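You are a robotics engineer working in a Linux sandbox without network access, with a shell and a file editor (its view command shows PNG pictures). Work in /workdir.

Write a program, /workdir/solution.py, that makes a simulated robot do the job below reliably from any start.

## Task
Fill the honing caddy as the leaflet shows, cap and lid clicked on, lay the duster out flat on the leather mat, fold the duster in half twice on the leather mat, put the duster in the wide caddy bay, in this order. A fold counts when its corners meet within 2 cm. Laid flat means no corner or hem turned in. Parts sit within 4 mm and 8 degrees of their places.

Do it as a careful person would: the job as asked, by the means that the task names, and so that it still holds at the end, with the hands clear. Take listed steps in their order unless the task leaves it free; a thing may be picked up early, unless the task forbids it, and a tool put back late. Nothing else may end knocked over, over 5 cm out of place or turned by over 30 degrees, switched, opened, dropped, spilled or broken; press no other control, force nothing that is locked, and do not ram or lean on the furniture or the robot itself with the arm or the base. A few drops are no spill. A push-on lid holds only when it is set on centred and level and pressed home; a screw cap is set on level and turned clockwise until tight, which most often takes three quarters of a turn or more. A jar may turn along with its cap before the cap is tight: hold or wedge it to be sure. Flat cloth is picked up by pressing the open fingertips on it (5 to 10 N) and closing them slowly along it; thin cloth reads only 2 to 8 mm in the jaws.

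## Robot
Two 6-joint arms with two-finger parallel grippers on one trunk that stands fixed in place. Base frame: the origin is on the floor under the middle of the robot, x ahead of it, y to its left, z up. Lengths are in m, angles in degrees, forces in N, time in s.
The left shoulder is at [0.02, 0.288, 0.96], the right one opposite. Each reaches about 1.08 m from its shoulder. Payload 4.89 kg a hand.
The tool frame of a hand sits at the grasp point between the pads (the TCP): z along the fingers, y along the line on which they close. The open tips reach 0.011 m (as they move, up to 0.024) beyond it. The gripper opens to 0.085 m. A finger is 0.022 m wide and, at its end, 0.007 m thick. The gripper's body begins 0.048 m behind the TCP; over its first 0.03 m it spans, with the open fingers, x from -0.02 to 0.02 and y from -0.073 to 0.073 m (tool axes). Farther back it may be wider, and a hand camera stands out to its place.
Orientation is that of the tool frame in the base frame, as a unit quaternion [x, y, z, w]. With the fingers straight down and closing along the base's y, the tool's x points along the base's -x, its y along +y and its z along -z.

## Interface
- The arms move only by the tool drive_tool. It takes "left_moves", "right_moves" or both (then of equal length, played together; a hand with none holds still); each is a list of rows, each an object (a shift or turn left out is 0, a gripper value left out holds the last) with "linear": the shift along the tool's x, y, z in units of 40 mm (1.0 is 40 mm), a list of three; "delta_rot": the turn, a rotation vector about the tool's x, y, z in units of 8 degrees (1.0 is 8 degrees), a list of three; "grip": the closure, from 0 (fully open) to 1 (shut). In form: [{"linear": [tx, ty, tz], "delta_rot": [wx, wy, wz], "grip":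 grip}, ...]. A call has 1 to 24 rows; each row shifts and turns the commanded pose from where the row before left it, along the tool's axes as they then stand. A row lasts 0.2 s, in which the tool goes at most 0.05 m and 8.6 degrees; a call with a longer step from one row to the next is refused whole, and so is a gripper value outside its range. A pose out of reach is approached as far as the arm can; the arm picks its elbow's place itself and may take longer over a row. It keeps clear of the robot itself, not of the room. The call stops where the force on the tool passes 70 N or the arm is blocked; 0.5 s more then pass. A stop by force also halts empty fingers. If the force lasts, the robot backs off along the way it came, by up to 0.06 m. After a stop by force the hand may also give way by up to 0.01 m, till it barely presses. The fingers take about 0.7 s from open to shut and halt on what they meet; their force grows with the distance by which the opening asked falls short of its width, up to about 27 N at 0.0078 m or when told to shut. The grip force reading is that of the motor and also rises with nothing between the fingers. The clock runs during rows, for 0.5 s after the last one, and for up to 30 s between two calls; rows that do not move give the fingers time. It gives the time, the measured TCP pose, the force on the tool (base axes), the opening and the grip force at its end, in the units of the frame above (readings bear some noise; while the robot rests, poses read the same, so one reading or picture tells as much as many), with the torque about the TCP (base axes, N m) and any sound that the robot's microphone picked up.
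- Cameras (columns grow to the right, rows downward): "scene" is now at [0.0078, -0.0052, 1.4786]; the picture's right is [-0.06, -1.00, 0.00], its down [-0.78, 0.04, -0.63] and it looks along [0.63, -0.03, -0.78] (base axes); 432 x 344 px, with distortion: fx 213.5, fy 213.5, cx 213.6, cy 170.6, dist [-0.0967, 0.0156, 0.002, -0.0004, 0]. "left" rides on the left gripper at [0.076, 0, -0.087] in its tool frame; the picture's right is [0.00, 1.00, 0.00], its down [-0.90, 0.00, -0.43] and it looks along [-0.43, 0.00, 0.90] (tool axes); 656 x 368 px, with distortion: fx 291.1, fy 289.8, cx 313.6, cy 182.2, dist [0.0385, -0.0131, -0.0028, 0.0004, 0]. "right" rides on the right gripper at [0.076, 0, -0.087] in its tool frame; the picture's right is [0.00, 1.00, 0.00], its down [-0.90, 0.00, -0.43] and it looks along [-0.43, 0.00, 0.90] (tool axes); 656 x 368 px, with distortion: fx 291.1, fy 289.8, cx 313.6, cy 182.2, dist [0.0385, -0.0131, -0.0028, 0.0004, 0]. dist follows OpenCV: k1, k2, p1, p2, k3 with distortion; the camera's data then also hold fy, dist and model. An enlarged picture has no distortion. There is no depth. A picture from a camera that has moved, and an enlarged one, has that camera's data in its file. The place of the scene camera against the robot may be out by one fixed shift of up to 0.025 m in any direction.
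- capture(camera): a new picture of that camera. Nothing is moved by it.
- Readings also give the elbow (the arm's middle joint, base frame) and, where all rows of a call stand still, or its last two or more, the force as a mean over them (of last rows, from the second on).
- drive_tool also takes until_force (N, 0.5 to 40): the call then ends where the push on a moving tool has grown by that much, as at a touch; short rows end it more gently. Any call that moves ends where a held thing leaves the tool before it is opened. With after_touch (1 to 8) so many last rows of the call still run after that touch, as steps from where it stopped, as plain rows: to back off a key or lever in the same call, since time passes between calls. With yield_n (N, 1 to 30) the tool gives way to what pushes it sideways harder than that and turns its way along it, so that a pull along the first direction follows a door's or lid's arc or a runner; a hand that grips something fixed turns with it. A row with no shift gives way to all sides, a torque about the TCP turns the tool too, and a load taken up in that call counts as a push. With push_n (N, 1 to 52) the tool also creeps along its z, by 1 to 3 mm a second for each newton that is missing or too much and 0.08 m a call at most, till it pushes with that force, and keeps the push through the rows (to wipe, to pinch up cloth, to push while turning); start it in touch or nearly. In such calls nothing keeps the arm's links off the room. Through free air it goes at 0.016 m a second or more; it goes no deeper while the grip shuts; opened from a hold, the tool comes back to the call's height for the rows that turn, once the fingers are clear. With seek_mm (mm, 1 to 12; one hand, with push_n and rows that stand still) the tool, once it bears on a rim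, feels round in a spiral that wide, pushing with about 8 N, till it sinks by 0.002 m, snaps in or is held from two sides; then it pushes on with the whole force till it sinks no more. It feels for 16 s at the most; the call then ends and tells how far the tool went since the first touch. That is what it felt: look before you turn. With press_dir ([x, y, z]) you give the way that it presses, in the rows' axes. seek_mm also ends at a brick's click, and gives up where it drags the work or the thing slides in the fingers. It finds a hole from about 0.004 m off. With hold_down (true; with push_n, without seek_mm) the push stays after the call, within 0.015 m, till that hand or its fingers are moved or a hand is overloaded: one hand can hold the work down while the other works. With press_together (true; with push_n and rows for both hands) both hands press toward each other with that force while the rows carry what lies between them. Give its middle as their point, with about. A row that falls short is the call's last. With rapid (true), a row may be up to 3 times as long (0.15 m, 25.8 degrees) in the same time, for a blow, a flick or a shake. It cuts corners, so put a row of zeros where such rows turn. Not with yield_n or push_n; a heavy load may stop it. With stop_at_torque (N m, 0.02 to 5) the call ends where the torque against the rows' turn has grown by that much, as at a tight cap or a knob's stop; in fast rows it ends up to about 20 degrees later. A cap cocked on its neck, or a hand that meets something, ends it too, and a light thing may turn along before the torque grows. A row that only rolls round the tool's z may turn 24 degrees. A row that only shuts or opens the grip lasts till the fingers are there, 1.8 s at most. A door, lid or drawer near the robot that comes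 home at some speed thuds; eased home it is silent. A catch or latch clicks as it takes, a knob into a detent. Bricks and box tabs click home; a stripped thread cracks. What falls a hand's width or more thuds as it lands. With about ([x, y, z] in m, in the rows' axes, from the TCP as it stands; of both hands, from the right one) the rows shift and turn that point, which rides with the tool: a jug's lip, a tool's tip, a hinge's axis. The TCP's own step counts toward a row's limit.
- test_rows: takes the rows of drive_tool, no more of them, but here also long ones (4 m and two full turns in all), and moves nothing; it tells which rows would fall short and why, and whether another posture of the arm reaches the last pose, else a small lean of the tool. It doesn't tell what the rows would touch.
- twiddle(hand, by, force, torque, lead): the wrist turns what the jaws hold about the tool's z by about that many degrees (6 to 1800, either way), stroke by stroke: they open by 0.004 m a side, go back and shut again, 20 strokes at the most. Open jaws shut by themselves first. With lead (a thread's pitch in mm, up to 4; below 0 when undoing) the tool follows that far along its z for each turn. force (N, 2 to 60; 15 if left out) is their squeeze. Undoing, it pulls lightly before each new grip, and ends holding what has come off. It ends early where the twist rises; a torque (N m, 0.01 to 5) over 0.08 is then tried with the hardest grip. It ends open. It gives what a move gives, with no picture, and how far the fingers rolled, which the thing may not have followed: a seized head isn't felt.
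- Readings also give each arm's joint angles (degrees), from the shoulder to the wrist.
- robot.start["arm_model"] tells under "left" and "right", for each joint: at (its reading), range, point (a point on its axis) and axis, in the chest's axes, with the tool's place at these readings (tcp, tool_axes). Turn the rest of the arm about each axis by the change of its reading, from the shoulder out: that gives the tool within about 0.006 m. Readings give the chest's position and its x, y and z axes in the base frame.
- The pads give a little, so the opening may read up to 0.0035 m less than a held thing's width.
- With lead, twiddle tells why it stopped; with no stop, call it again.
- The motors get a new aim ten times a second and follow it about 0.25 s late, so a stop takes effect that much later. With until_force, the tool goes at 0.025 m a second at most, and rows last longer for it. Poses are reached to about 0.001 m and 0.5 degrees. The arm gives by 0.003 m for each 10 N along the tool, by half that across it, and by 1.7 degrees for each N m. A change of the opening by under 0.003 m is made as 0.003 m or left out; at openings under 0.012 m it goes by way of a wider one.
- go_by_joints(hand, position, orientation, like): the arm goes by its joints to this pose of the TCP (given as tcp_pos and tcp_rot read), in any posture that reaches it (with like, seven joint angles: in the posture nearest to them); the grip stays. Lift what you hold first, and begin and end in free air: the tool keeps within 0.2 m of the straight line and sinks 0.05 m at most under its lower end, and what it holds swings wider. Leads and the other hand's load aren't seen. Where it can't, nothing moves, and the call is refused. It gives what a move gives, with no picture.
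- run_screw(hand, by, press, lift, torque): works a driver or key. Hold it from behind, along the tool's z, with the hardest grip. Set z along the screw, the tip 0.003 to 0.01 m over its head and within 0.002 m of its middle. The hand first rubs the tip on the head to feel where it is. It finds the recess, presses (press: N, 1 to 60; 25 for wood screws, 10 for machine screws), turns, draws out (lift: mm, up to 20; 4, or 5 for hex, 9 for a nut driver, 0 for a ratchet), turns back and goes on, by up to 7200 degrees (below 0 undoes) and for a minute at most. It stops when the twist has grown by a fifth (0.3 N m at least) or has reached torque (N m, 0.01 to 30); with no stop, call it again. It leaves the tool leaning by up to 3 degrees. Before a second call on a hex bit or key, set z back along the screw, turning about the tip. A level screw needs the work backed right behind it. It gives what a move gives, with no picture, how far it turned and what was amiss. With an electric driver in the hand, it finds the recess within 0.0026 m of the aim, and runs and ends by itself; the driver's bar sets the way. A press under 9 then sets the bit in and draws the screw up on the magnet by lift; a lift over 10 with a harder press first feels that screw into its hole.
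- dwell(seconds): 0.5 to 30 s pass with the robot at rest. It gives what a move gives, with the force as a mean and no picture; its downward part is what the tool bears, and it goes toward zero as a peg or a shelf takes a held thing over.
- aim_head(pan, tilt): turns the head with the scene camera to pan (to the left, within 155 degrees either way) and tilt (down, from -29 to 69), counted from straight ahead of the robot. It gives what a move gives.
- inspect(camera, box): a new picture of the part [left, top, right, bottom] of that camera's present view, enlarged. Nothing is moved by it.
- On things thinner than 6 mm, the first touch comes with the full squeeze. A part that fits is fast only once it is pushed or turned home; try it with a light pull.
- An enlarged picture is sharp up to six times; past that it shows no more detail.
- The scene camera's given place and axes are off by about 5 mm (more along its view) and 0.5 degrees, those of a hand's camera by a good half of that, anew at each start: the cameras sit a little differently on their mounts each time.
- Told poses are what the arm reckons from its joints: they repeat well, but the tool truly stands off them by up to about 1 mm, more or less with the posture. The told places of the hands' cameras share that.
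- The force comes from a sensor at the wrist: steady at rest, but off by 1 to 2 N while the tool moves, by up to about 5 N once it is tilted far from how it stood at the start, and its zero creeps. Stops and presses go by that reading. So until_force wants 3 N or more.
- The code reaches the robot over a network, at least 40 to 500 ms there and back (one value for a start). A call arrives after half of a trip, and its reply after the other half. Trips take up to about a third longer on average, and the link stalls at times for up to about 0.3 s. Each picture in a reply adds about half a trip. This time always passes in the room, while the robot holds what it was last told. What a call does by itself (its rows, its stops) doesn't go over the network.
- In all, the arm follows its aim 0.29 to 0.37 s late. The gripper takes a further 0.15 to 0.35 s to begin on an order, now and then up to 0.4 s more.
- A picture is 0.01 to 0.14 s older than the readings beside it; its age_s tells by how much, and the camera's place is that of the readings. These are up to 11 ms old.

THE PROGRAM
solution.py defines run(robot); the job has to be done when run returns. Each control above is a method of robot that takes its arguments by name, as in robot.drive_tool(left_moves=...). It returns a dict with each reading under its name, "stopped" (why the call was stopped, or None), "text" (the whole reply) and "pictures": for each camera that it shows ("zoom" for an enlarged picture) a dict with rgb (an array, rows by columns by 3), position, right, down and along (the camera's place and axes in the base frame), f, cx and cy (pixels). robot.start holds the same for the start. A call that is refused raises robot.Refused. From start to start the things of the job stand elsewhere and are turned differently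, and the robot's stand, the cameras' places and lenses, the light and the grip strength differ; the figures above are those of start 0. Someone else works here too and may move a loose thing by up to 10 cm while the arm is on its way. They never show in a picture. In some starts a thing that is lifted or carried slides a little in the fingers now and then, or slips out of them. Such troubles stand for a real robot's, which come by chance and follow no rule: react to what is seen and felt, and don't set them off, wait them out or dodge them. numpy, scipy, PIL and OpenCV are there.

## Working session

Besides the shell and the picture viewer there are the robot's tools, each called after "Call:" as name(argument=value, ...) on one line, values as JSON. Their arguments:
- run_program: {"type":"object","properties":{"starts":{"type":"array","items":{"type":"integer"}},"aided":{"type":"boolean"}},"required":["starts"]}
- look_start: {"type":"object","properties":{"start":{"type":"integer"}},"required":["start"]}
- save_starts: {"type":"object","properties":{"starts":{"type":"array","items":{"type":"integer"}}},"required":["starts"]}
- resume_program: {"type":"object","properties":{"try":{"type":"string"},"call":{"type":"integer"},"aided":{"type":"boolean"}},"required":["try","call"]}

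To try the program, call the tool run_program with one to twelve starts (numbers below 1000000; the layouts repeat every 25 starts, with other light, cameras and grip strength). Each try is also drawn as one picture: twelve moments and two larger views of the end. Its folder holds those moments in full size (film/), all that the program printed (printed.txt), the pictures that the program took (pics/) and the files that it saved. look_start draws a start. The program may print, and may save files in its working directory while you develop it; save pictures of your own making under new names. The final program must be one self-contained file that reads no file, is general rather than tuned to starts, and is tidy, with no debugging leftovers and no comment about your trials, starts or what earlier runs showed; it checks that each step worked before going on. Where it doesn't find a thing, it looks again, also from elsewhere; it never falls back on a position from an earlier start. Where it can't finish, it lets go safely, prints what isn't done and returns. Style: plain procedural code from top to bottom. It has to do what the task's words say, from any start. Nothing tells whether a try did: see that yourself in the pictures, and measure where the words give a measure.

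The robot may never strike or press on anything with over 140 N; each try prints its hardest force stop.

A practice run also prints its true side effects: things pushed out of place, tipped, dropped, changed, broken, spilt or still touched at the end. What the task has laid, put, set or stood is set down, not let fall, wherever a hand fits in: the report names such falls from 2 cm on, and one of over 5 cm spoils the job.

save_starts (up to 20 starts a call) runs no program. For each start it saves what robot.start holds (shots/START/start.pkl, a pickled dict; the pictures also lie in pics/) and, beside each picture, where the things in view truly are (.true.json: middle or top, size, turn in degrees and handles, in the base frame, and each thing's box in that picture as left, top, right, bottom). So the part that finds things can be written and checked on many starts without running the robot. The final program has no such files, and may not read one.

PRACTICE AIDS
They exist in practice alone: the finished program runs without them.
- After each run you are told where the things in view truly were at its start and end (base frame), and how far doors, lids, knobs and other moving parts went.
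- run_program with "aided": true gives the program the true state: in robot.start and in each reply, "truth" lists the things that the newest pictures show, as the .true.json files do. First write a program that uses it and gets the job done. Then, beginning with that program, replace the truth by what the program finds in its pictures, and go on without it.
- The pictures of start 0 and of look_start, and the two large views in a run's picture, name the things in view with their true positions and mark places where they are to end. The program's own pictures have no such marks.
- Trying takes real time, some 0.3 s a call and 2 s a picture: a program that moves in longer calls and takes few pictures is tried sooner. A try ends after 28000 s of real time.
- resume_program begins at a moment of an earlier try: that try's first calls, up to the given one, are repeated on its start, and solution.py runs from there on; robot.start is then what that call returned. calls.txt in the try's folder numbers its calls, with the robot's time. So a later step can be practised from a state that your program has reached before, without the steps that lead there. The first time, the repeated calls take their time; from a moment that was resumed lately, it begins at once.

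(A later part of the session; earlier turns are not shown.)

```bash
cd /workdir && cat src/c_cam.py src/d_colour.py src/e_things.py
```

```text
# ---------------------------------------------------------------- cameras

CAMERA_MOUNT = pose([0.0762, 0, -0.0866], np.array([[0, 1, 0], [-0.9028, 0, -0.43], [-0.43, 0, 0.9028]]).T)
FINGER_MARK = np.array([0.011, 0.0468, 0.008])


def told_camera_pose(picture):
    axes = np.column_stack([picture["right"], picture["down"], picture["along"]])
    return pose(picture["position"], Rotation.from_matrix(axes).as_matrix())


def project(view, points):
    q = apply(inverse(view["pose"]), points)
    return q[..., :2] / np.maximum(q[..., 2:], 1e-3) * view["f"] + view["centre"]


def rays(view, pixels):
    flat = (np.asarray(pixels, float) - view["centre"]) / view["f"]
    return unit(np.concatenate([flat, np.ones_like(flat[..., :1])], -1)) @ view["pose"][:3, :3].T


def on_level(view, pixels, height):
    eye, way = view["pose"][:3, 3], rays(view, pixels)
    return eye + way * (height - eye[2]) / np.minimum(way[..., 2:], -1e-3)


def look(job, camera, points=None, margin=1.1):
    """An undistorted picture, enlarged to just hold the given points."""
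    lens = job["robot"].start["pictures"][camera]
    size = np.array(lens["rgb"].shape[1::-1])
    middle, half = size / 2, size / 2
    if points is not None:
        told = job["head"] if camera == "scene" else tcp(job, camera) @ CAMERA_MOUNT
        whole = {"pose": told @ job["mount error"][camera], "f": lens["f"], "centre": (lens["cx"], lens["cy"])}
        pixels = np.clip(project(whole, points), 0, size)
        half = half * np.clip(margin * np.max(np.ptp(pixels, axis=0) / size), 1 / 6, 1)
        middle = np.clip((pixels.min(0) + pixels.max(0)) / 2, half, size - half)
    box = np.round([*(middle - half), *(middle + half)]).astype(int).tolist()
    picture = job["robot"].inspect(camera=camera, box=box)["pictures"]["zoom"]
    told = told_camera_pose(picture)
    if camera not in job["paint"]:
        job["paint"][camera] = bench_paint(picture["rgb"])
    return {"camera": camera, "rgb": picture["rgb"].astype(np.float32), "paint": job["paint"][camera],
            "f": picture["f"], "centre": np.array([picture["cx"], picture["cy"]]),
            "told": told, "pose": told @ job["mount error"][camera],
            "hands": {hand: (tcp(job, hand), gap(job, hand)) for hand in ("left", "right")}}


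def box_corners(middle, half):
    return np.array(middle) + np.array(half) * np.array(list(itertools.product((-1, 1), repeat=3)))


def viewing_pose(points, sight, distance, camera_side):
    """The tool pose whose camera sees the points along this line of sight, as clear of the fingers as may be."""
    eye, axes = np.mean(points, axis=0) - distance * unit(sight), tool_axes(sight, camera_side)
    seen = (points - eye) @ axes
    axes = axes @ turn([0, 1, 0], np.clip(np.degrees(np.arctan2(seen[:, 0], seen[:, 2])).max() - 4, 16, 30))
    return pose(eye - axes @ CAMERA_MOUNT[:3, 3], axes)


def go_and_look(job, hand, points, distance, sight=-UP, camera_side=None):
    """A picture of the points, taken from as near to the wished line of sight as the arm gets."""
    target, solids = np.mean(points, axis=0), obstacles(job)
    outward = unit((target - ARM_BASE * [1, 1 if hand == "right" else -1, 1]) * [1, 1, 0])
    camera_side = -job["bench"][:3, 1] if camera_side is None else camera_side
    for lean, swing in itertools.product((0, 0.12, 0.25, 0.4, 0.6, 0.8, 1.1, 1.5), (0, 30, -30, 60)):
        T = viewing_pose(points, unit(sight) + lean * turn(UP, swing) @ outward, distance, camera_side)
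        joints = solve_arm(hand, T, spare=10)
        if joints is not None and distance_to(solids, arm_balls(hand, joints, 0.085)) > 0.02:
            if travel(job, hand, T, opening=0.085, rest=2):
                return look(job, hand, points)
    return None


# ---------------------------------------------------------------- colours

# Ranges of hue, depth of colour and brightness, all counted from the bench's own paint.
COLOURS = {
    "grey": (33, 100, 0.07, 0.27, -2.0, 0.25),
    "white": (-5, 52, 0.07, 0.27, -0.15, 2.0),
    "orange": (-44, -22, 0.53, 1.2, -1.1, 1.0),
    "red": (-14, 15, 0.65, 3.0, -2.0, 1.0),
    "blue": (98, 140, 0.28, 2.0, -1.5, 0.6),
    "green": (-178, -135, 0.18, 1.0, -2.0, 0.2),
    "paste": (-142, -105, 0.25, 1.0, -1.0, 0.5),
    "yellow": (-88, -52, 0.42, 3.0, -3.0, 1.2),
    "wood": (-56, -31, 0.25, 1.0, -3.0, 1.0),
    "leather": (-31, -5, 0.24, 0.7, -1.6, 0.0),
}


def tints(rgb):
    levels = np.log(cv2.GaussianBlur(rgb.astype(np.float32), (0, 0), 1.0) + 4)
    return np.dstack([levels[..., 0] - levels[..., 1], levels[..., 2] - levels[..., 1], levels.mean(2)])


def bench_paint(rgb):
    """The tint of the green bench top in this picture."""
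    tint = tints(rgb)[::2, ::2].reshape(-1, 3)
    paint = np.array([-0.1, -0.13, 4.45])
    for reach in (0.1, 0.06, 0.04):
        alike = (norm(tint[:, :2] - paint[:2]) < reach) & (tint[:, 2] > paint[2] - 0.7)
        if alike.any():
            paint = np.median(tint[alike], axis=0)
    return paint


def mask(view, colour):
    """1 where the picture has this colour, or one of these colours, and 0 elsewhere."""
    if "hues" not in view:
        tint = tints(view["rgb"]) - view["paint"].astype(np.float32)
        view["hues"] = np.dstack([np.degrees(np.arctan2(tint[..., 1], tint[..., 0])),
                                  np.hypot(tint[..., 0], tint[..., 1]), tint[..., 2]])
    if colour not in view:
        ranges = [np.array(COLOURS[name], float) for name in colour.split()]
        view[colour] = np.any([cv2.inRange(view["hues"], r[::2].copy(), r[1::2].copy()) for r in ranges], axis=0).astype(np.float32)
    return view[colour]


def sample(image, pixels):
    flat = np.asarray(pixels, np.float32).reshape(-1, np.shape(pixels)[-2], 2)
    values = [cv2.remap(image, flat[k:k + 30000], None, cv2.INTER_LINEAR) for k in range(0, len(flat), 30000)]
    return np.concatenate(values).reshape(np.shape(pixels)[:-1] + image.shape[2:])


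# ---------------------------------------------------------------- the things (sizes in mm)

def bar(x, y, low, high):
    return np.array(list(itertools.product((-x, x), (-y, y), (low, high)))) / 1000


def lathe(*rings):
    return np.array([radius * heading(angle) + z * UP for radius, z in rings for angle in range(0, 360, 8)]) / 1000


def shape(kind, pieces, solids):
    """Pieces are convex, coloured and meant for seeing; solids (half x, half y, low, high, round) for keeping clear."""
    solids = [(x / 1000, y / 1000, low / 1000, high / 1000, is_round) for x, y, low, high, is_round in solids]
    hull = np.vstack([1000 * (lathe((x, low), (x, high)) if is_round else bar(x, y, low, high))
                      for x, y, low, high, is_round in solids])
    return {"kind": kind, "pieces": pieces, "solids": solids, "hull": hull, "round": solids[0][4],
            "height": hull[:, 2].max(), "middle": hull[:, 2].max() / 2 * UP, "span": norm(np.ptp(hull, axis=0))}


GRADES = {"coarse": "grey", "medium": "orange", "fine": "white"}
SHAPES = {
    "mat": shape("mat", [(bar(153, 153, 0, 3), "leather")], [(153, 153, 0, 3, False)]),
    "caddy": shape("caddy", [(bar(175, 105, 0, 30), "wood")], [(175, 105, 0, 30, False)]),
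    **{grade + " bench stone": shape("bench stone", [(bar(50, 7, 0, 42), colour)], [(50, 7, 0, 42, False)])
       for grade, colour in GRADES.items()},
    **{grade + " slip stone": shape("slip stone", [(bar(6.5, 6.5, 0, 75), colour)], [(6.5, 6.5, 0, 75, False)])
       for grade, colour in GRADES.items()},
    "brush": shape("brush", [(bar(6.5, 6.5, 0, 75), "green"), (lathe((6.3, 88), (7, 108)), "yellow")],
                   [(6.5, 6.5, 0, 108, False)]),
    "bottle": shape("bottle", [(lathe((22, 0), (22, 60), (7.7, 76)), "yellow white"),
                               (lathe((5.2, 80), (5.2, 91), (2.2, 100)), "white")],
                    [(22, 22, 0, 62, True), (15, 15, 62, 70, True), (8, 8, 70, 80, True), (5, 5, 80, 100, True)]),
    "pot": shape("pot", [(lathe((18, 47.5)), "paste"), (lathe((22, 0), (22, 22)), "grey")],
                 [(22, 22, 0, 39, True), (20.4, 20.4, 39, 47.5, True)]),
    "cap": shape("cap", [(lathe((9, 0), (9, 21), (7, 28)), "red")], [(9, 9, 0, 28, True)]),
    "lid": shape("lid", [(lathe((23.5, 0), (23.5, 11), (22, 13)), "blue")], [(23.5, 23.5, 0, 13, True)]),
}

# Where each part belongs, in the leaflet's order: what takes it, and the place of its foot there.
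SEATS = {
    "coarse bench stone": ("caddy", (97.4, -24.1, 8)),
    "medium bench stone": ("caddy", (97.4, -55.1, 8)),
    "fine bench stone": ("caddy", (97.4, -86.1, 8)),
    "fine slip stone": ("caddy", (116.5, 16.9, 8)),
    "medium slip stone": ("caddy", (79.5, 16.9, 8)),
    "coarse slip stone": ("caddy", (42.5, 16.9, 8)),
    "brush": ("caddy", (153.5, 16.9, 8)),
    "pot": ("caddy", (130.3, 70.8, 8)),
    "bottle": ("caddy", (56.8, 70.8, 8)),
    "lid": ("pot", (0, 0, 38.5)),
    "cap": ("bottle", (0, 0, 79.5)),
}
DOTS = np.array([(42.5, 34, 30), (79.5, 34, 30), (116.5, 34, 30),
                 (161.4, -24.1, 30), (161.4, -55.1, 30), (161.4, -86.1, 30)]) / 1000
BENCH_HEIGHT = 0.74

# The workplace, from the middle of the mat: along the bench, toward the wall, up (m).
BENCH_TOP = ((-0.22, -0.345, -0.1), (1.3, 0.26, 0))
FREE_TOP = ((-0.22, -0.35, 0), (0.88, 0.2, 0))
FURNITURE = [BENCH_TOP, ((-1, 0.27, -1), (2, 0.5, 1.5)), ((-1, 0.22, 0.45), (2, 0.5, 0.58)),
             ((0.17, 0.04, 0), (1.3, 0.26, 0.07)), ((0.17, 0.075, 0), (1.3, 0.26, 0.14)),
             ((0.17, 0.11, 0), (1.3, 0.26, 0.21)), ((0.17, 0.145, 0), (1.3, 0.26, 0.28)),
             ((0.755, -0.245, 0), (0.815, -0.085, 0.022)), ((0.88, -0.3, 0), (1.3, 0.26, 0.35))]


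def solids_of(name, T):
    return [block(T, (-x, -y, low), (x, y, high), is_round) for x, y, low, high, is_round in SHAPES[name]["solids"]]


def things_as_solids(job, ignore=()):
    return [solid for name, T in job["things"].items() if name not in ignore for solid in solids_of(name, T)]


def obstacles(job, ignore=()):
    room = [block(job["bench"], low, high) for low, high in FURNITURE]
    return stack_solids(room + things_as_solids(job, ignore) + ([] if "duster" in ignore else job["heap"]))


def within(T, box, points, spare=0.0):
    q = apply(inverse(T), points)[..., :2]
    return np.all((q > np.array(box[0][:2]) - spare) & (q < np.array(box[1][:2]) + spare), axis=-1)


def resting(name, axes, spot):
    """The pose of a thing with these axes that lies on the spot with its middle above it."""
    middle, low = axes @ SHAPES[name]["middle"], (SHAPES[name]["hull"] @ axes[2]).min()
    return pose(np.array(spot) - [middle[0], middle[1], low], axes)


def ways_to_lie(name):
    """The ways a thing can lie on a level top, the usual one first."""
    upright, over, side, end = np.eye(3), turn([1, 0, 0], 180), turn([1, 0, 0], 90), turn([0, 1, 0], 90)
    return {"bench stone": [upright, side, end], "slip stone": [side, upright], "brush": [side, upright],
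            "bottle": [upright, side], "pot": [upright, side], "cap": [upright, side],
            }.get(SHAPES[name]["kind"], [upright])
TAKING_ROOM, LEAVING_ROOM = 0.012, 0.005
LYING = [0.01, 0.01, 0, 0, 0, 8]
```

```bash
cd /workdir && cat src/f_see.py src/g_survey.py
```

```text
# ---------------------------------------------------------------- finding things in pictures

def clear_area(view):
    """1 where the hand's own fingers don't cover the picture."""
    if "clear" not in view:
        view["clear"] = np.pad(np.ones(np.array(view["rgb"].shape[:2]) - 8, np.float32), 4)
        if view["camera"] != "scene":
            T, opening = view["hands"][view["camera"]]
            half, tip = opening / 2, tip_reach(opening)
            finger = np.array([(x, half + y, tip - z) for z, wide, out in ((0, 0.011, 0.007), (0.012, 0.009, 0.013), (0.06, 0.012, 0.016))
                               for x in (-wide, wide) for y in (0, out)])
            for side in (1, -1):
                ring = cv2.convexHull(project(view, apply(T, finger * [1, side, 1])).astype(np.int32))
                cv2.fillConvexPoly(view["clear"], ring, 0)
                cv2.polylines(view["clear"], [ring], True, 0, int(0.02 * view["f"]))
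    return view["clear"]


def pixel_size(view, points):
    return ((points - view["pose"][:3, 3]) @ view["pose"][:3, 2]) / view["f"]


def in_sight(view, points, solids):
    toward = unit(view["pose"][:3, 3] - points)
    along = points[:, None] + np.arange(0.002, 0.13, 0.007)[:, None] * toward[:, None]
    hidden = (distances(solids, along.reshape(-1, 3)).reshape(len(points), -1) < -0.0008).any(1)
    return ~hidden & (sample(clear_area(view), project(view, points)) > 0.99)


def outline(view, corners, count):
    """Points along the silhouette of a convex body, and the way out of it in the picture."""
    pixels = project(view, corners)
    ring = cv2.convexHull(pixels.astype(np.float32), returnPoints=False)[:, 0]
    ring = np.append(ring, ring[0])
    sides = np.diff(pixels[ring], axis=0)
    marks = np.concatenate([[0], np.cumsum(norm(sides) + 1e-6)])
    at = np.interp((np.arange(count) + 0.5) / count * marks[-1], marks, np.arange(len(ring)))
    k = at.astype(int)
    return corners[ring[k]] + (at % 1)[:, None] * np.diff(corners[ring], axis=0)[k], unit(sides[k, ::-1] * [1, -1])


def find_edges(view, pixels, normals, colour, reach):
    """How many pixels along each normal the colour ends, and how clear that edge is (0 to 1)."""
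    offsets = np.arange(-int(reach) - 7, int(reach) + 8)
    lines = np.array([(pixels + side * normals[:, ::-1] * [1, -1])[:, None] + offsets[:, None] * normals[:, None]
                      for side in (-1.5, 0, 1.5)])
    inside = sample(mask(view, colour), lines).mean(0)
    change = ndimage.correlate1d(inside, np.array([1, 1, 1, 0.5, 0, -0.5, -1, -1, -1]) / 3.5, axis=1, mode="nearest")
    change *= ndimage.minimum_filter1d(sample(clear_area(view), lines[1]), 5, axis=1)
    slope = norm(ndimage.gaussian_filter1d(sample(view["rgb"], lines).mean(0), 1.0, axis=1, order=1))
    found = offsets[np.argmax(change * (1 - 0.4 * (offsets / offsets[-1]) ** 2), axis=1)].astype(float)
    for width in (3.5, 2.5):
        weights = slope ** 4 * np.clip(width - np.abs(offsets - found[:, None]), 0, 1) + 1e-12
        found = weights @ offsets / weights.sum(1)
    return found, (change.max(1) > 0.5) * np.clip(weights.max(1) ** 0.25 / 6, 0, 1)


def nudged(T, middle, axes, twist):
    spin = Rotation.from_rotvec(axes @ np.radians(twist[3:])).as_matrix()
    return pose(middle + axes @ twist[:3] + spin @ (T[:3, 3] - middle), spin @ T[:3, :3])


def settle(misses, slack, rounds=6):
    """The twist within its slack that best zeroes misses(twist), which gives misses and their weights."""
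    slack, twist = np.array(slack, float), np.zeros(len(slack))
    free = np.flatnonzero(slack)
    first, weights = misses(twist)
    slopes = np.array([(misses(0.01 * slack * np.eye(len(slack))[k])[0] - first) * 100 for k in free]).T
    step = np.zeros(len(free))
    for scale in np.geomspace(max(2.0, np.abs(first[weights > 0]).max(initial=0)), 2.0, rounds):
        trust = weights / (1 + ((first + slopes @ step) / scale) ** 2)
        step = np.linalg.solve(slopes.T * trust @ slopes + np.eye(len(free)), -slopes.T * trust @ first)
    twist[free] = step * slack[free]
    return twist


def fit(job, views, name, T, slack, reach, axes=np.eye(3)):
    """Moves a thing till its outline lies on the edges in the pictures.

    Gives the pose, the share of its visible outline that matches, and how much outline was visible."""
    others = things_as_solids(job, [name])
    for share in (1, 0.5, 0.2, 0):
        solids, marks = stack_solids(others + solids_of(name, T)), []
        for view, (corners, colour) in itertools.product(views, SHAPES[name]["pieces"]):
            size = pixel_size(view, apply(T, corners.mean(0)))
            if size * view["f"] < 0.04:
                continue
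            points, normals = outline(view, apply(T, corners), 64 if corners is SHAPES[name]["pieces"][0][0] else 24)
            seen = in_sight(view, points, solids)
            if seen.sum() > 3:
                points, normals, pixels = points[seen], normals[seen], project(view, points[seen])
                found, clear = find_edges(view, pixels, normals, colour, max(share * reach, 0.002) / size)
                lit = np.where(points[:, 2] < BENCH_HEIGHT + 0.005, 0.4, 1.0)
                blur = max(0.5, 0.003 * max(0.1, SHAPES[name]["span"]) / size)
                marks.append((view, points, normals, pixels + found[:, None] * normals, clear * lit, blur, lit))
        if not marks:
            return T, 0.0, 0.0
        middle = apply(T, SHAPES[name]["middle"])

        def misses(twist):
            move = nudged(np.eye(4), middle, axes, twist)
            return (np.concatenate([((project(view, apply(move, points)) - edges) * normals).sum(1) / blur
                                    for view, points, normals, edges, _, blur, _ in marks]),
                    np.concatenate([mark[4] for mark in marks]))

        twist = settle(misses, slack)
        T = nudged(T, middle, axes, twist)
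    left, weights = misses(twist)
    match = np.average((np.abs(left) < 4) & (weights > 0), weights=np.concatenate([mark[6] for mark in marks]))
    return T, float(match), len(left) / 64


def guesses(job, view, name, axes, level):
    """Poses at which the thing's silhouette would cover a patch of its colour, each with a score."""
    corners, colour = SHAPES[name]["pieces"][0]
    seen = mask(view, colour) * clear_area(view)
    patches, count = ndimage.label(cv2.medianBlur(seen, 5) > 0)
    lying = resting(name, axes, level * UP)
    key, margin = apply(lying, corners.mean(0)), max(0.003, 0.035 * SHAPES[name]["span"])
    yaws = [0] if SHAPES[name]["round"] and abs(axes[2, 2]) > 0.9 else range(0, 360, 10)
    seen = cv2.GaussianBlur(seen, (0, 0), 1.5)
    found = []
    for label in np.flatnonzero(np.bincount(patches.ravel())[1:] > 25) + 1:
        patch = np.argwhere(patches == label)[:, ::-1]
        spot = on_level(view, patch.mean(0), key[2])
        size = pixel_size(view, spot)
        if len(patch) * size ** 2 < (0.13 * SHAPES[name]["span"]) ** 2:
            continue
        patch = patch[np.all(patch % max(1, int(np.sqrt(len(patch) / 250))) == 0, axis=1)]
        if "bench" in job:
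            patch = patch[within(job["bench"], FREE_TOP, on_level(view, patch, key[2]))]
        for yaw in yaws if len(patch) else ():
            T = pose(spot, turn(UP, yaw)) @ shifted(lying, -key)
            points, normals = outline(view, apply(T, corners), 40)
            ring = patch[:, None] + project(view, points) - project(view, spot)
            scores = (sample(seen, ring - margin / size * normals) - 0.7 * sample(seen, ring + margin / size * normals)).mean(1)
            found.append((scores.max(), shifted(T, on_level(view, patch[scores.argmax()], key[2]) - spot)))
    return found


def overlaps(job, name, T, depth):
    if name in ("mat", "caddy"):
        return False
    middle, hull = SHAPES[name]["middle"], SHAPES[name]["hull"]
    filling = np.vstack([middle + share * (hull - middle) for share in (0, 0.35, 0.7, 1)])
    return distances(obstacles(job, [name, "duster"]), apply(T, filling)).min() < -depth


def search(job, views, name, ways=None, levels=None, hunch=None):
    """The pose of a thing that may be anywhere in these pictures, or None."""
    levels = levels or [job["bench"][2, 3] if "bench" in job else BENCH_HEIGHT]
    found = [guess for view in views for axes in ways or ways_to_lie(name)[:1] for level in levels
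             for guess in guesses(job, view, name, axes, level)] + ([] if hunch is None else [(1, hunch)])
    tried, best, best_merit = [], None, 0.1
    for score, T in sorted(found, key=lambda guess: -guess[0]):
        if score < 0.35 or len(tried) == 8:
            break
        if any(norm(T[:3, 3] - other_T[:3, 3]) < 0.025 and norm(turn_between(T, other_T)) < 35 for other_T in tried):
            continue
        if overlaps(job, name, T, 0.008):
            continue
        tried.append(T)
        T, match, seen = fit(job, views, name, T, [0.02, 0.02, 0, 0, 0, 15], 0.005 + 0.06 * SHAPES[name]["span"])
        merit = (match - 0.5) * np.sqrt(seen)
        if merit > best_merit and not overlaps(job, name, T, 0.003):
            best, best_merit = T, merit
    return best


def find_dots(job, view, caddy, reach):
    """The caddy's coloured dots that show in the picture: their numbers and their pixels."""
    places = apply(caddy, DOTS)
    steps = np.arange(-reach - 0.007, reach + 0.0071, 0.0004)
    grid = np.stack([*np.meshgrid(steps, steps), np.zeros((len(steps),) * 2)], -1)
    radii = norm(np.stack(np.meshgrid(*[np.arange(-17, 18) * 0.4] * 2), -1))
    disc, ring = (radii < 3.3) / (radii < 3.3).sum(), (abs(radii - 6.3) < 0.6) / (abs(radii - 6.3) < 0.6).sum()
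    numbers, pixels = [], []
    for k in np.flatnonzero(in_sight(view, places, stack_solids(things_as_solids(job, ["caddy"]) + solids_of("caddy", caddy)))):
        patch = project(view, places[k] + grid)
        colour = list(GRADES.values())[k % 3]
        dot = sample(mask(view, "orange") if colour == "orange" else 1 - mask(view, "wood yellow orange"), patch)
        clear = sample(clear_area(view), patch)
        scores = cv2.filter2D(dot * clear, -1, disc) - cv2.filter2D(np.maximum(dot, 1 - clear), -1, ring)
        scores[norm(grid) > reach] = 0
        if scores.max() < 0.8:
            continue
        centre = places[k] + grid[np.unravel_index(scores.argmax(), scores.shape)]
        rim = np.array([heading(angle) for angle in range(0, 360, 15)])
        spokes = np.arange(0.002, 0.0071, 0.0002)
        for _ in range(3):
            colours = sample(view["rgb"], project(view, centre + rim[:, None] * spokes[:, None]))
            slope = norm(ndimage.gaussian_filter1d(colours, 2.0, axis=1, order=1, mode="nearest")) ** 3 + 1e-9
            centre = centre + 2 * np.mean(rim * (slope @ spokes / slope.sum(1))[:, None], axis=0)
        numbers.append(int(k))
        pixels.append(project(view, centre))
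    return numbers, np.reshape(pixels, (-1, 2))


def caddy_by_dots(job, view, caddy, slack, reach):
    """The caddy's pose refined by its dots, and how many of them were seen."""
    numbers, pixels = find_dots(job, view, caddy, reach)
    if not numbers:
        return caddy, 0
    middle, blur = apply(caddy, DOTS.mean(0)), max(0.3, 0.00015 / pixel_size(view, apply(caddy, DOTS[numbers[0]])))

    def misses(twist):
        seen = project(view, apply(nudged(caddy, middle, np.eye(3), twist), DOTS[numbers]))
        return (seen - pixels).ravel() / blur, np.ones(pixels.size)

    twist = settle(misses, slack)
    return nudged(caddy, middle, np.eye(3), twist), int((norm(misses(twist)[0].reshape(-1, 2)) < 5).sum())


def finger_mark(views, side):
    """Where the bright band on an open finger seems to end, in the tool frame."""
    y, z = np.meshgrid(np.arange(-0.012, 0.012, 0.0001), np.arange(-0.022, 0.016, 0.0001))
    grid = (FINGER_MARK + np.dstack([0 * y, y, z])) * [1, side, 1]
    patch = np.mean([sample(view["rgb"], project(dict(view, pose=view["told"]), apply(view["hands"]["right"][0], grid)))
                     for view in views], axis=(0, 3))
    across = ndimage.gaussian_filter1d(patch[:60].mean(0), 4, order=1)
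    edge = 15 + np.argmax(across[15:-53] - across[68:])
    band, pad = patch[:, edge + 8:edge + 30].mean(1), patch[:, edge - 15:edge - 6].mean(1)
    return grid[np.argmin(ndimage.gaussian_filter1d(band - pad, 6, order=1)), edge + 26]


def calibrate(job, wide_views, near_views):
    """How the camera truly sits on the hand, from the fingers and the caddy's dots; also the caddy's pose."""
    caddy = job["things"]["caddy"]
    sightings = [(view, *find_dots(job, view, caddy, 0.013)) for view in wide_views + near_views]
    sightings = [sighting for sighting in sightings if len(sighting[1]) > 3]
    lens = {"pose": CAMERA_MOUNT, "f": 300.0, "centre": 0}
    fingers = project(lens, [finger_mark(wide_views, side) for side in (1, -1)])

    def misses(twist):
        error = nudged(np.eye(4), 0, np.eye(3), twist[:6])
        dots = apply(nudged(caddy, caddy[:3, 3], np.eye(3), twist[6:12]), DOTS)
        found = [project(dict(lens, pose=CAMERA_MOUNT @ error), [FINGER_MARK, FINGER_MARK * [1, -1, 1]]) - fingers]
        for (view, numbers, pixels), play in zip(sightings, twist[12:].reshape(-1, 6)):
            eye = view["told"] @ error @ nudged(np.eye(4), 0, np.eye(3), play)
            found.append(project(dict(view, pose=eye), dots[numbers]) - pixels)
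        return np.vstack(found).ravel() / 0.25, np.ones(np.vstack(found).size)

    slack = [0.003] * 3 + [0.3] * 3 + [0.01, 0.01, 0.003, 0, 0, 2] + ([0.0003] * 3 + [0.03] * 3) * len(sightings)
    twist = settle(misses, slack)
    return nudged(np.eye(4), 0, np.eye(3), twist[:6]), nudged(caddy, caddy[:3, 3], np.eye(3), twist[6:12])


# ---------------------------------------------------------------- looking round

REST = {"left": pose((0.33, 0.36, 1.03), tool_axes(-UP, (-1, 0, 0))),
        "right": pose((0.45, -0.6, 1.05), tool_axes(-UP, (-1, 0, 0)))}


def set_bench(job, mat, toward):
    """The mat lies square on the bench, which runs from it toward this bearing."""
    job["things"]["mat"] = job["bench"] = pose(mat[:3, 3], turn(UP, toward + wrap(bearing(mat[:, 0]) - toward, 90)))


def find_bench(job):
    """Finds the mat and the caddy with the head's camera."""
    drive(job, {hand: [T] for hand, T in REST.items()})
    pan, tilt = job["now"]["head pan, tilt"]
    for aside, down in ((0, 0), (20, 0), (-20, 0), (0, -15)):
        if aside or down:
            note(job, job["robot"].aim_head(pan=pan + aside, tilt=tilt + down))
        view = look(job, "scene")
        job["head"] = view["told"]
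        mat = search(job, [view], "mat")
        if mat is not None:
            view = look(job, "scene", box_corners(mat[:3, 3] + [0, -0.15, 0], (0.3, 0.45, 0)))
            mat = search(job, [view], "mat", hunch=mat)
        caddy = search(job, [view], "caddy")
        if mat is not None and caddy is not None:
            set_bench(job, mat, bearing(caddy[:3, 3] - mat[:3, 3]))
            job["things"]["caddy"] = caddy
            return True
    return False


def survey(job, places=(0, 0.22, 0.45, 0.68), slant=0.2):
    """Pictures of the bench top from above."""
    heap, bench = job["heap"], job["bench"]
    drive(job, {"right": [shifted(tcp(job, "right"), max(0.0, bench[2, 3] + 0.15 - tcp(job, "right")[2, 3]) * UP)]})
    job["heap"] = [block(bench, FREE_TOP[0], np.array(FREE_TOP[1]) + 0.11 * UP)]
    views = [go_and_look(job, "right", apply(bench, box_corners((u, -0.15, 0.02), (0.24, 0.2, 0.02))), 0.47,
                         slant * bench[:3, 1] - UP) for u in places]
    job["heap"] = heap
    return [view for view in views if view]


def move_caddy(job, caddy):
    """Notes a new pose of the caddy, and of all that sits in it."""
    move = caddy @ inverse(job["things"]["caddy"])
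    for name in ["caddy", *job["seated"]]:
        job["things"][name] = move @ job["things"][name]


def find_caddy(job, views):
    caddy = search(job, views, "caddy", hunch=job["things"]["caddy"])
    if caddy is None:
        return False
    caddy, count = max((caddy_by_dots(job, view, caddy @ pose(axes=turn(UP, end)), [0.01, 0.01, 0, 0, 0, 2], 0.011)
                        for view in views for end in (0, 180)), key=lambda found: found[1])
    if count >= 3:
        move_caddy(job, caddy)
    return count >= 3


def cloth_patch(view):
    """The largest patch of the duster's colour in the picture."""
    yellow = cv2.morphologyEx(mask(view, "yellow"), cv2.MORPH_OPEN, np.ones((3, 3)))
    patches, count = ndimage.label(cv2.morphologyEx(yellow, cv2.MORPH_CLOSE, np.ones((5, 5))))
    return ndimage.binary_fill_holes(patches == 1 + np.argmax(np.bincount(patches.ravel(), minlength=2)[1:]))


def note_heap(job, view):
    """Notes the room that the duster takes, strip by strip."""
    pixels = np.argwhere(cloth_patch(view))[::3, ::-1]
    points = apply(inverse(job["bench"]), on_level(view, pixels, job["bench"][2, 3] + 0.012))
    strips = [points[points[:, 1] // 0.03 == k] for k in np.unique(points[:, 1] // 0.03)]
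    job["heap"] = [block(job["bench"], [*strip.min(0)[:2], 0], [*strip.max(0)[:2], 0.05]) for strip in strips]


def find_parts(job, views, fallen=()):
    """Looks for every part that isn't seated yet; those that may have fallen also in other ways and places."""
    loose = [name for name in SEATS if name not in job["seated"]]
    for name in loose:
        T, match, seen = fit(job, views, name, job["things"][name], LYING, 0.005) if name in job["things"] else (None, 0, 1)
        if match > 0.8:
            job["things"][name] = T
        elif seen > 0.5:
            job["things"].pop(name, None)
    level = job["bench"][2, 3]
    for name in loose:
        if name not in job["things"]:
            T = None if name in fallen else search(job, views, name)
            if T is None:
                T = search(job, views, name, ways_to_lie(name), [level, level + 0.008, level + 0.03])
            if T is not None:
                job["things"][name] = T


def get_to_know(job):
    """Finds the bench, the caddy and the parts, and how the right hand's camera sits."""
    if not find_bench(job):
        return False
    along, back = job["bench"][:3, 0], job["bench"][:3, 1]
    for slant in (0.2, 0.35, 0.05):
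        views = survey(job, slant=slant)
        if not find_caddy(job, views):
            continue
        dots = apply(job["things"]["caddy"], box_corners(DOTS.mean(0) + [-0.02, -0.015, 0], (0.075, 0.075, 0)))
        near = [go_and_look(job, "right", dots, 0.27, sight - UP, side)
                for sight, side in ((0.6 * back, -back), (0.6 * along, -along), (-0.1 * back, back - 0.3 * along))]
        error, caddy = calibrate(job, views, [view for view in near if view])
        job["mount error"]["right"], job["things"]["caddy"] = error, caddy
        views = [dict(view, pose=view["told"] @ error) for view in views]
        mat = search(job, views, "mat", levels=[caddy[2, 3]])
        if mat is not None:
            set_bench(job, mat, bearing(along))
            note_heap(job, views[0])
            find_parts(job, views)
            return True
    return False
```

```bash
cd /workdir && cat src/h_plan.py src/i_parts.py src/z_run.py
```

```text
# ---------------------------------------------------------------- choosing grasps

@functools.lru_cache(maxsize=None)
def grasps(name):
    """Ways to hold a part: the tool's pose in the part's frame, the width held and how awkward it is."""
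    kind, found = SHAPES[name]["kind"], []

    def add(width, x, z, tilt, cost, frame=np.eye(4)):
        for roll in (0, 180):
            axes = turn([0, 1, 0], tilt) @ tool_axes(-UP, heading(roll))
            found.append((frame @ pose([x, 0, z], axes) @ pose((0.011 - tip_reach(width)) * UP), width, cost))

    for tilt in (0, 12, 22, 30, 37, 45, 52, 60, 70, 80, 90, 105, 120, 135):
        corner = 0.011 * np.abs(heading(tilt)).sum()
        if kind == "bench stone" and tilt <= 60:
            for x in (0, 0.018, -0.018, 0.034):
                add(0.014, x, 0.0245 + corner, tilt, tilt / 30 + 50 * abs(x))
            if tilt == 45:
                add(0.042, 0.034, corner - 0.005, tilt, 5, pose(0.021 * UP, turn([1, 0, 0], 90)))
        elif kind in ("slip stone", "brush"):
            for z in (0.061, 0.048) if tilt < 90 else (0.04,):
                add(0.013, corner - 0.0045 if tilt > 25 else 0, z, tilt, abs(tilt - 45) / 20 + 60 * (0.061 - z) if tilt < 90 else tilt / 45)
        elif SHAPES[name]["round"] and tilt <= 70:
            width = 2 * SHAPES[name]["solids"][0][0]
            add(width, 0, {"bottle": 0.037, "pot": 0.0245, "cap": 0.004, "lid": 0.002}[kind] + corner, tilt, tilt / 20)
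            if kind == "cap" and tilt == 45:
                add(width, corner - 0.007, 0.014, tilt, 5)
    return sorted(found, key=lambda grasp: grasp[2])


@functools.lru_cache(maxsize=None)
def symmetries(name):
    kind, middle = SHAPES[name]["kind"], SHAPES[name]["middle"]
    step = 5 if SHAPES[name]["round"] else 180 if kind == "bench stone" else 90
    return [pose(middle, turn(UP, spin) @ turn([1, 0, 0], flip)) @ pose(-middle)
            for flip in ((0, 180) if "stone" in kind else (0,)) for spin in range(0, 360, step)]


def posture_cost(T, opening, solids, heap, limit=np.inf):
    """How ill the right arm stands with the tool at T; infinite where it can't get there from above."""
    joints = solve_arm("right", T)
    if joints is None or T[2, 2] > -0.15:
        return np.inf
    cost = max(0, 45 - joints[2]) / 12 + abs(joints[5]) / 200
    if cost >= limit or solve_arm("right", shifted(T, 0.06 * UP)) is None:
        return np.inf
    balls = arm_balls("right", joints, opening)
    room = distances(solids, balls[:, :3]) - 1.1 * balls[:, 3]
    if room.min() < 0.0008:
        return np.inf
    if heap is not None:
        cost += 200 * max(0.0, 0.015 - distance_to(heap, balls))
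    return cost + 0.012 / (room[balls[:, 3] > 0].min() + 0.002)


def best_hold(job, name, T, grasp, spare, twist=0):
    """The cost of the easiest of the like ways to have this grasp on a part at T, and the part's pose for it.

    With a twist, the closing fingers turn the part by that much where it stands."""
    solids, heap = obstacles(job, [name, "duster"]), stack_solids(job["heap"]) if job["heap"] else None
    least, best = np.inf, T
    for S in symmetries(name):
        turned = T @ S
        if twist:
            turned = nudged(turned, apply(turned @ grasp[0], 0.013 * UP), np.eye(3), np.array([0, 0, 0, 0, 0, twist]))
            if overlaps(job, name, turned, 0.001):
                continue
        cost = posture_cost(turned @ grasp[0], grasp[1] + spare, solids, heap, least)
        if cost < least:
            least, best = cost, turned
    return least, best


def takings(job, name, T, room=TAKING_ROOM):
    """The grasps with which a part can be taken where it lies: cost, grasp, the part's pose and the opening."""
    for twists in ((0,), (20, -20), (35, -35))[:3 if SHAPES[name]["kind"] == "bench stone" else 1]:
        found = []
        for grasp, twist in itertools.product(grasps(name), twists):
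            if grasp[2] < min([option[0] for option in found], default=np.inf) + 2.5:
                spare = room + 0.0006 * abs(twist)
                cost, held = best_hold(job, name, T, grasp, spare, twist)
                found.append((cost + grasp[2], grasp, held, grasp[1] + spare))
        if min(option[0] for option in found) < 7:
            break
    return sorted([option for option in found if option[0] < np.inf], key=lambda option: option[0])


def plan_carry(job, name, options, end):
    """The easiest of these ways to take a part that also sets it down at the end pose, or None."""
    best = None
    for taking, grasp, first, opening in options:
        if best is None or taking + 0.5 < best["cost"]:
            leaving, last = best_hold(job, name, end, grasp, LEAVING_ROOM)
            if taking + leaving < (best["cost"] if best else np.inf):
                best = {"cost": taking + leaving, "grasp": grasp[0], "width": grasp[1], "opening": opening, "from": first, "to": last}
    return best


def free_spots(job, name):
    """Roomy places on the bare bench or the mat, the nearest to the part first."""
    grid = apply(job["bench"], [(u, v, 0) for u in np.arange(-0.06, 0.7, 0.02) for v in np.arange(-0.28, 0.0, 0.02)])
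    room = distances(obstacles(job, [name]), grid + 0.06 * UP)
    low = distances(stack_solids(things_as_solids(job, [name, "mat"]) + job["heap"]), grid + 0.005 * UP)
    inset = 0.153 - np.abs(apply(inverse(job["things"]["mat"]), grid)[:, :2]).max(1)
    spots = (grid + 0.003 * UP * (inset > 0)[:, None])[(room > 0.055) & (low > 0.07) & (np.abs(inset) > 0.06)]
    spots = spots[norm((spots - ARM_BASE)[:, :2]) < 0.86]
    chosen = []
    for spot in sorted(spots, key=lambda spot: norm(spot - job["things"][name][:3, 3]) + 1.5 * norm(spot - ARM_BASE)):
        if all(norm(spot - other_spot) > 0.09 for other_spot in chosen):
            chosen.append(spot)
    return chosen[:3]


def seat_of(job, name):
    holder, place = SEATS[name]
    return job["things"][holder] @ pose(np.array(place) / 1000)


def plan_aside(job, name):
    """A carry that sets a part down as it stands, on a free spot within easy reach."""
    options, axes = takings(job, name, job["things"][name]), job["things"][name][:3, :3]
    plans = (plan_carry(job, name, options, resting(name, axes, spot)) for spot in free_spots(job, name))
    return next(filter(None, plans), None)


def plan_step(job, name):
    """The next carry of a part, and whether it ends in the seat; if not, it ends where a new grasp will do."""
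    options, seat = takings(job, name, job["things"][name]), seat_of(job, name)
    direct = plan_carry(job, name, options, seat)
    if not options or (direct and direct["cost"] < 11):
        return direct, True
    for spot, axes in itertools.product(free_spots(job, name), ways_to_lie(name)):
        detours = []
        for yaw in [0] if SHAPES[name]["round"] and axes[2, 2] > 0.9 else range(0, 360, 30):
            halfway = resting(name, turn(UP, yaw) @ axes, spot)
            first = plan_carry(job, name, options, halfway)
            second = first and plan_carry(job, name, takings(job, name, halfway), seat)
            if second and (direct is None or second["cost"] < direct["cost"] - 3):
                detours.append((0.3 * first["cost"] + second["cost"], first))
        if detours:
            return min(detours, key=lambda detour: detour[0])[1], False
    return direct, True


# ---------------------------------------------------------------- handling the parts

def likest(name, T, like):
    """Of the poses that look the same as T, the one nearest to another pose."""
    if SHAPES[name]["round"]:
        return pose(T[:3, 3], tool_axes(T[:3, 2], like[:3, 0]))
    return min((T @ S for S in symmetries(name)), key=lambda same: norm(turn_between(same, like)))


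def apart(name, A, B):
    """How far any point of a thing moves between two poses."""
    return float(norm(apply(A, SHAPES[name]["hull"]) - apply(B, SHAPES[name]["hull"])).max())


def lower(job, by, limit, step):
    """Goes straight down till the push has grown to the limit; tells why it stopped early."""
    return drive(job, {"right": [shifted(tcp(job, "right"), -by * UP)]}, step=step, until_force=limit)


def lift(job, hand, by, **options):
    return drive(job, {hand: [shifted(tcp(job, hand), by * UP)]}, **options)


def settle_at(job, goal, step=0.01):
    for _ in range(3):
        stopped = drive(job, {"right": [goal]}, step=step)
        if stopped or (norm(tcp(job, "right")[:3, 3] - goal[:3, 3]) < 0.0004 and norm(turn_between(tcp(job, "right"), goal)) < 0.3):
            break


def holding(job, plan):
    return abs(gap(job, "right") - plan["width"] + 0.0015) < 0.0045


def take(job, name, plan):
    """Takes a part up and gives its pose in the hand, or None where it isn't where it was or isn't held."""
    known, goal = job["things"][name], plan["from"] @ plan["grasp"]
    if not travel(job, "right", shifted(goal, 0.06 * UP), plan["opening"], rest=2):
        return None
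    hull = apply(known, SHAPES[name]["hull"])
    view = look(job, "right", np.vstack([hull + way for way in 0.02 * np.vstack([np.eye(3), -np.eye(3)])]), 1.0)
    found = search(job, [view], name, [known[:3, :3]], [hull[:, 2].min()], hunch=known)
    if found is None or apart(name, likest(name, found, known), known) > 0.012:
        del job["things"][name]
        return None
    job["things"][name] = found = likest(name, found, known)
    goal = found @ inverse(known) @ goal
    drive(job, {"right": [shifted(goal, 0.05 * UP)]})
    drive(job, {"right": [goal]}, step=0.005, until_force=5)
    if abs(tcp(job, "right")[2, 3] - goal[2, 3]) < 0.003:
        grip(job, "right", 0)
    off = inverse(tcp(job, "right")) @ goal
    if not holding(job, plan):
        grip(job, "right", plan["opening"])
    lift(job, "right", 0.05, step=0.015)
    del job["things"][name]
    return pose(off[:3, 3] * [1, 0, 1]) @ inverse(plan["grasp"]) if holding(job, plan) else None


def held_as_seen(job, view, name, held):
    """The part's pose in the hand, corrected where the picture shows that it has slid."""
    hand = tcp(job, "right")
    firm, firm_match, _ = fit(job, [view], name, hand @ held, [0.0003, 0.0001, 0.0003, 0.1, 0.1, 0.1], 0.003, hand[:3, :3])
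    slid, slid_match, _ = fit(job, [view], name, hand @ held, [0.004, 0.0001, 0.004, 0.1, 4, 0.1], 0.014, hand[:3, :3])
    return inverse(hand) @ (slid if slid_match > firm_match + 0.05 else firm)


def refresh_seat(job, view, name):
    """Refines the places of the caddy and of what takes the part; tells whether they are still there."""
    caddy, count = caddy_by_dots(job, view, job["things"]["caddy"], [0.0015, 0.0015, 0.0004, 0, 0, 0.4], 0.005)
    if count < 2:
        _, match, seen = fit(job, [view], "caddy", caddy, [0.001, 0.001, 0, 0, 0, 0.3], 0.004)
        if seen > 0.1 and match < 0.4:
            return False
    move_caddy(job, caddy)
    return True


def insert(job, name, held, seat):
    """Lowers a part into its hole, giving way to the rim; tells whether it got to the floor."""
    goal = seat @ inverse(held)
    settle_at(job, shifted(goal, 0.026 * UP))
    free = force(job, "right")
    for _ in range(4):
        lower(job, tcp(job, "right")[2, 3] - goal[2, 3] + 0.001, 4, 0.0025)
        push = (force(job, "right") - free) * [1, 1, 0]
        if tcp(job, "right")[2, 3] - goal[2, 3] < 0.004:
            return True
        if norm(push) < 0.7:
            break
        drive(job, {"right": [shifted(tcp(job, "right"), 0.003 * UP + 0.001 * unit(push))]})
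    return False


def press_on(job, name, held, seat):
    """Presses a cap or lid home; tells whether it clicked."""
    goal = seat @ inverse(held)
    settle_at(job, shifted(goal, (SHAPES[SEATS[name][0]]["height"] - SEATS[name][1][2] / 1000 + 0.003) * UP))
    job["heard"] = []
    lower(job, tcp(job, "right")[2, 3] - goal[2, 3] + 0.001, 4, 0.002)
    lower(job, 0.014, 26, 0.0015)
    return any("click" in sound for sound in job["heard"])


def set_down(job, name, held, spot):
    goal = spot @ inverse(held)
    drive(job, {"right": [shifted(goal, 0.008 * UP)]}, step=0.01)
    lower(job, 0.011, 3, 0.002)
    return True


def let_go(job, plan):
    lift(job, "right", 0.0005)
    grip(job, "right", plan["width"] + LEAVING_ROOM)
    lift(job, "right", 0.06, step=0.015, rest=1)


def carry(job, name, plan, to_seat):
    """Takes a part up and puts it where the plan says; then looks how it has come to lie."""
    held = take(job, name, plan)
    if held is None:
        return
    load = moved_balls(held, np.pad(SHAPES[name]["hull"], ((0, 0), (0, 1))))
    place = set_down if not to_seat else insert if SEATS[name][0] == "caddy" else press_on
    end, placed = plan["to"], False
    for _ in range(3):
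        if not travel(job, "right", shifted(end @ inverse(held), 0.038 * UP), load=load, rest=2) or not holding(job, plan):
            break
        shown = apply(tcp(job, "right") @ held, SHAPES[name]["hull"])
        view = look(job, "right", np.vstack([shown, apply(job["things"]["caddy"], DOTS)]) if to_seat else shown, 1.25)
        held = held_as_seen(job, view, name, held)
        if to_seat:
            job["things"][name] = tcp(job, "right") @ held
            still_there = refresh_seat(job, view, name)
            del job["things"][name]
            if not still_there and not find_caddy(job, [look(job, "right")]):
                break
            end = likest(name, seat_of(job, name), end)
            if not still_there:
                continue
        placed = place(job, name, held, end)
        if placed:
            break
        lift(job, "right", 0.012, step=0.006)
    if not holding(job, plan):
        return
    if not placed:
        return
    let_go(job, plan)
    view = look(job, "right", np.vstack([apply(end, SHAPES[name]["hull"]), apply(job["things"]["caddy"], DOTS)][:1 + to_seat]), 1.3)
    job["things"][name] = end
    if to_seat:
        job["seated"].append(name)
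        refresh_seat(job, view, name)
    found, match, seen = fit(job, [view], name, job["things"][name], [0.002, 0.002, 0.0003, 0.3, 0.3, 1], 0.005)


def seat_part(job, name):
    for attempt in range(4):
        if name not in job["things"]:
            find_parts(job, survey(job, slant=(0.2, 0.4, 0.0)[attempt % 3]), [name])
            continue
        plan, to_seat = plan_step(job, name)
        if plan is None:
            return False
        carry(job, name, plan, to_seat)
        if name in job["seated"]:
            return True
        if holding(job, plan):
            return False
    return False


def foreseen(job, upto, caddy):
    """The job as it will stand, with the caddy at this pose, when all parts before the named one are seated."""
    later = dict(job, things=dict(job["things"], caddy=caddy))
    for name in itertools.takewhile(lambda name: name != upto, SEATS):
        later["things"][name] = seat_of(later, name)
    return later


def fetch_early(job, name):
    """Brings a far part nearer now if the parts that stand in the caddy later would bar the way to it."""
    if name in job["things"]:
        later = foreseen(job, "pot", job["things"]["caddy"])
        plan = plan_carry(later, name, takings(later, name, job["things"][name]), seat_of(later, name))
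        plan = plan_aside(job, name) if plan is None or plan["cost"] > 8 else None
        if plan:
            carry(job, name, plan, False)


def wells_cost(job, caddy):
    """How hard it will be to get at the pot's well with the caddy at this pose."""
    later = {name: foreseen(job, name, caddy) for name in ("pot", "lid")}
    return max(min(grasp[2] + best_hold(later[name], name, seat_of(later[name], name), grasp, LEAVING_ROOM)[0]
                   for grasp in grasps(name)[:8]) for name in later)


def swing_caddy(job):
    """Where the wells are out of easy reach, draws that end of the caddy a little nearer by a seated stone."""
    caddy, handle = job["things"]["caddy"], "fine bench stone"
    pivot = caddy[:3, 3] - 0.135 * job["bench"][:3, 0]
    for angle in (0, 7, 12, 17):
        swing = nudged(np.eye(4), pivot, np.eye(3), np.array([0, 0, 0, 0, 0, -angle]))
        if wells_cost(job, swing @ caddy) < 4:
            break
    if angle == 0:
        return
    job["things"]["caddy"] = swing @ caddy
    in_the_way = [name for name in SEATS if name in job["things"] and name not in job["seated"] and distances(
        stack_solids(solids_of("caddy", swing @ caddy)), apply(job["things"][name], SHAPES[name]["hull"])).min() < 0.02]
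    heap, job["heap"], job["things"]["caddy"] = job["heap"], job["heap"] + solids_of("caddy", swing @ caddy), caddy
    for name in in_the_way:
        plan = plan_aside(job, name)
        if plan:
            carry(job, name, plan, False)
    job["heap"] = heap
    options = takings(job, handle, job["things"][handle], 0.005)
    if options:
        hold = options[0][2] @ options[0][1][0]
        if travel(job, "right", shifted(hold, 0.03 * UP), 0.019) and not drive(job, {"right": [hold]}, step=0.005, until_force=5):
            grip(job, "right", 0)
            drive(job, {"right": [swing @ hold]}, step=0.005, until_force=30)
            let_go(job, {"width": 0.014})
            move_caddy(job, swing @ caddy)
    find_caddy(job, survey(job, [0.45]))


def fill_caddy(job):
    for name in SEATS:
        if name == "fine slip stone":
            for far in sorted(("bottle", "pot"), key=lambda far: norm(job["things"].get(far, np.eye(4))[:3, 3] - ARM_BASE)):
                fetch_early(job, far)
        if name == "pot":
            swing_caddy(job)
        if not seat_part(job, name):
            return False
    return True


# ---------------------------------------------------------------- the job

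def new_job(robot):
    return {"robot": robot, "now": robot.start, "things": {}, "seated": [], "heap": [], "paint": {}, "heard": [],
            "mount error": {camera: np.eye(4) for camera in ("left", "right", "scene")}}


def run(robot):
    job = new_job(robot)
    if not get_to_know(job):
        print("Not done: the caddy and the mat weren't found.")
    elif not fill_caddy(job):
        print("Not done:", ", ".join(name for name in SEATS if name not in job["seated"]))
```

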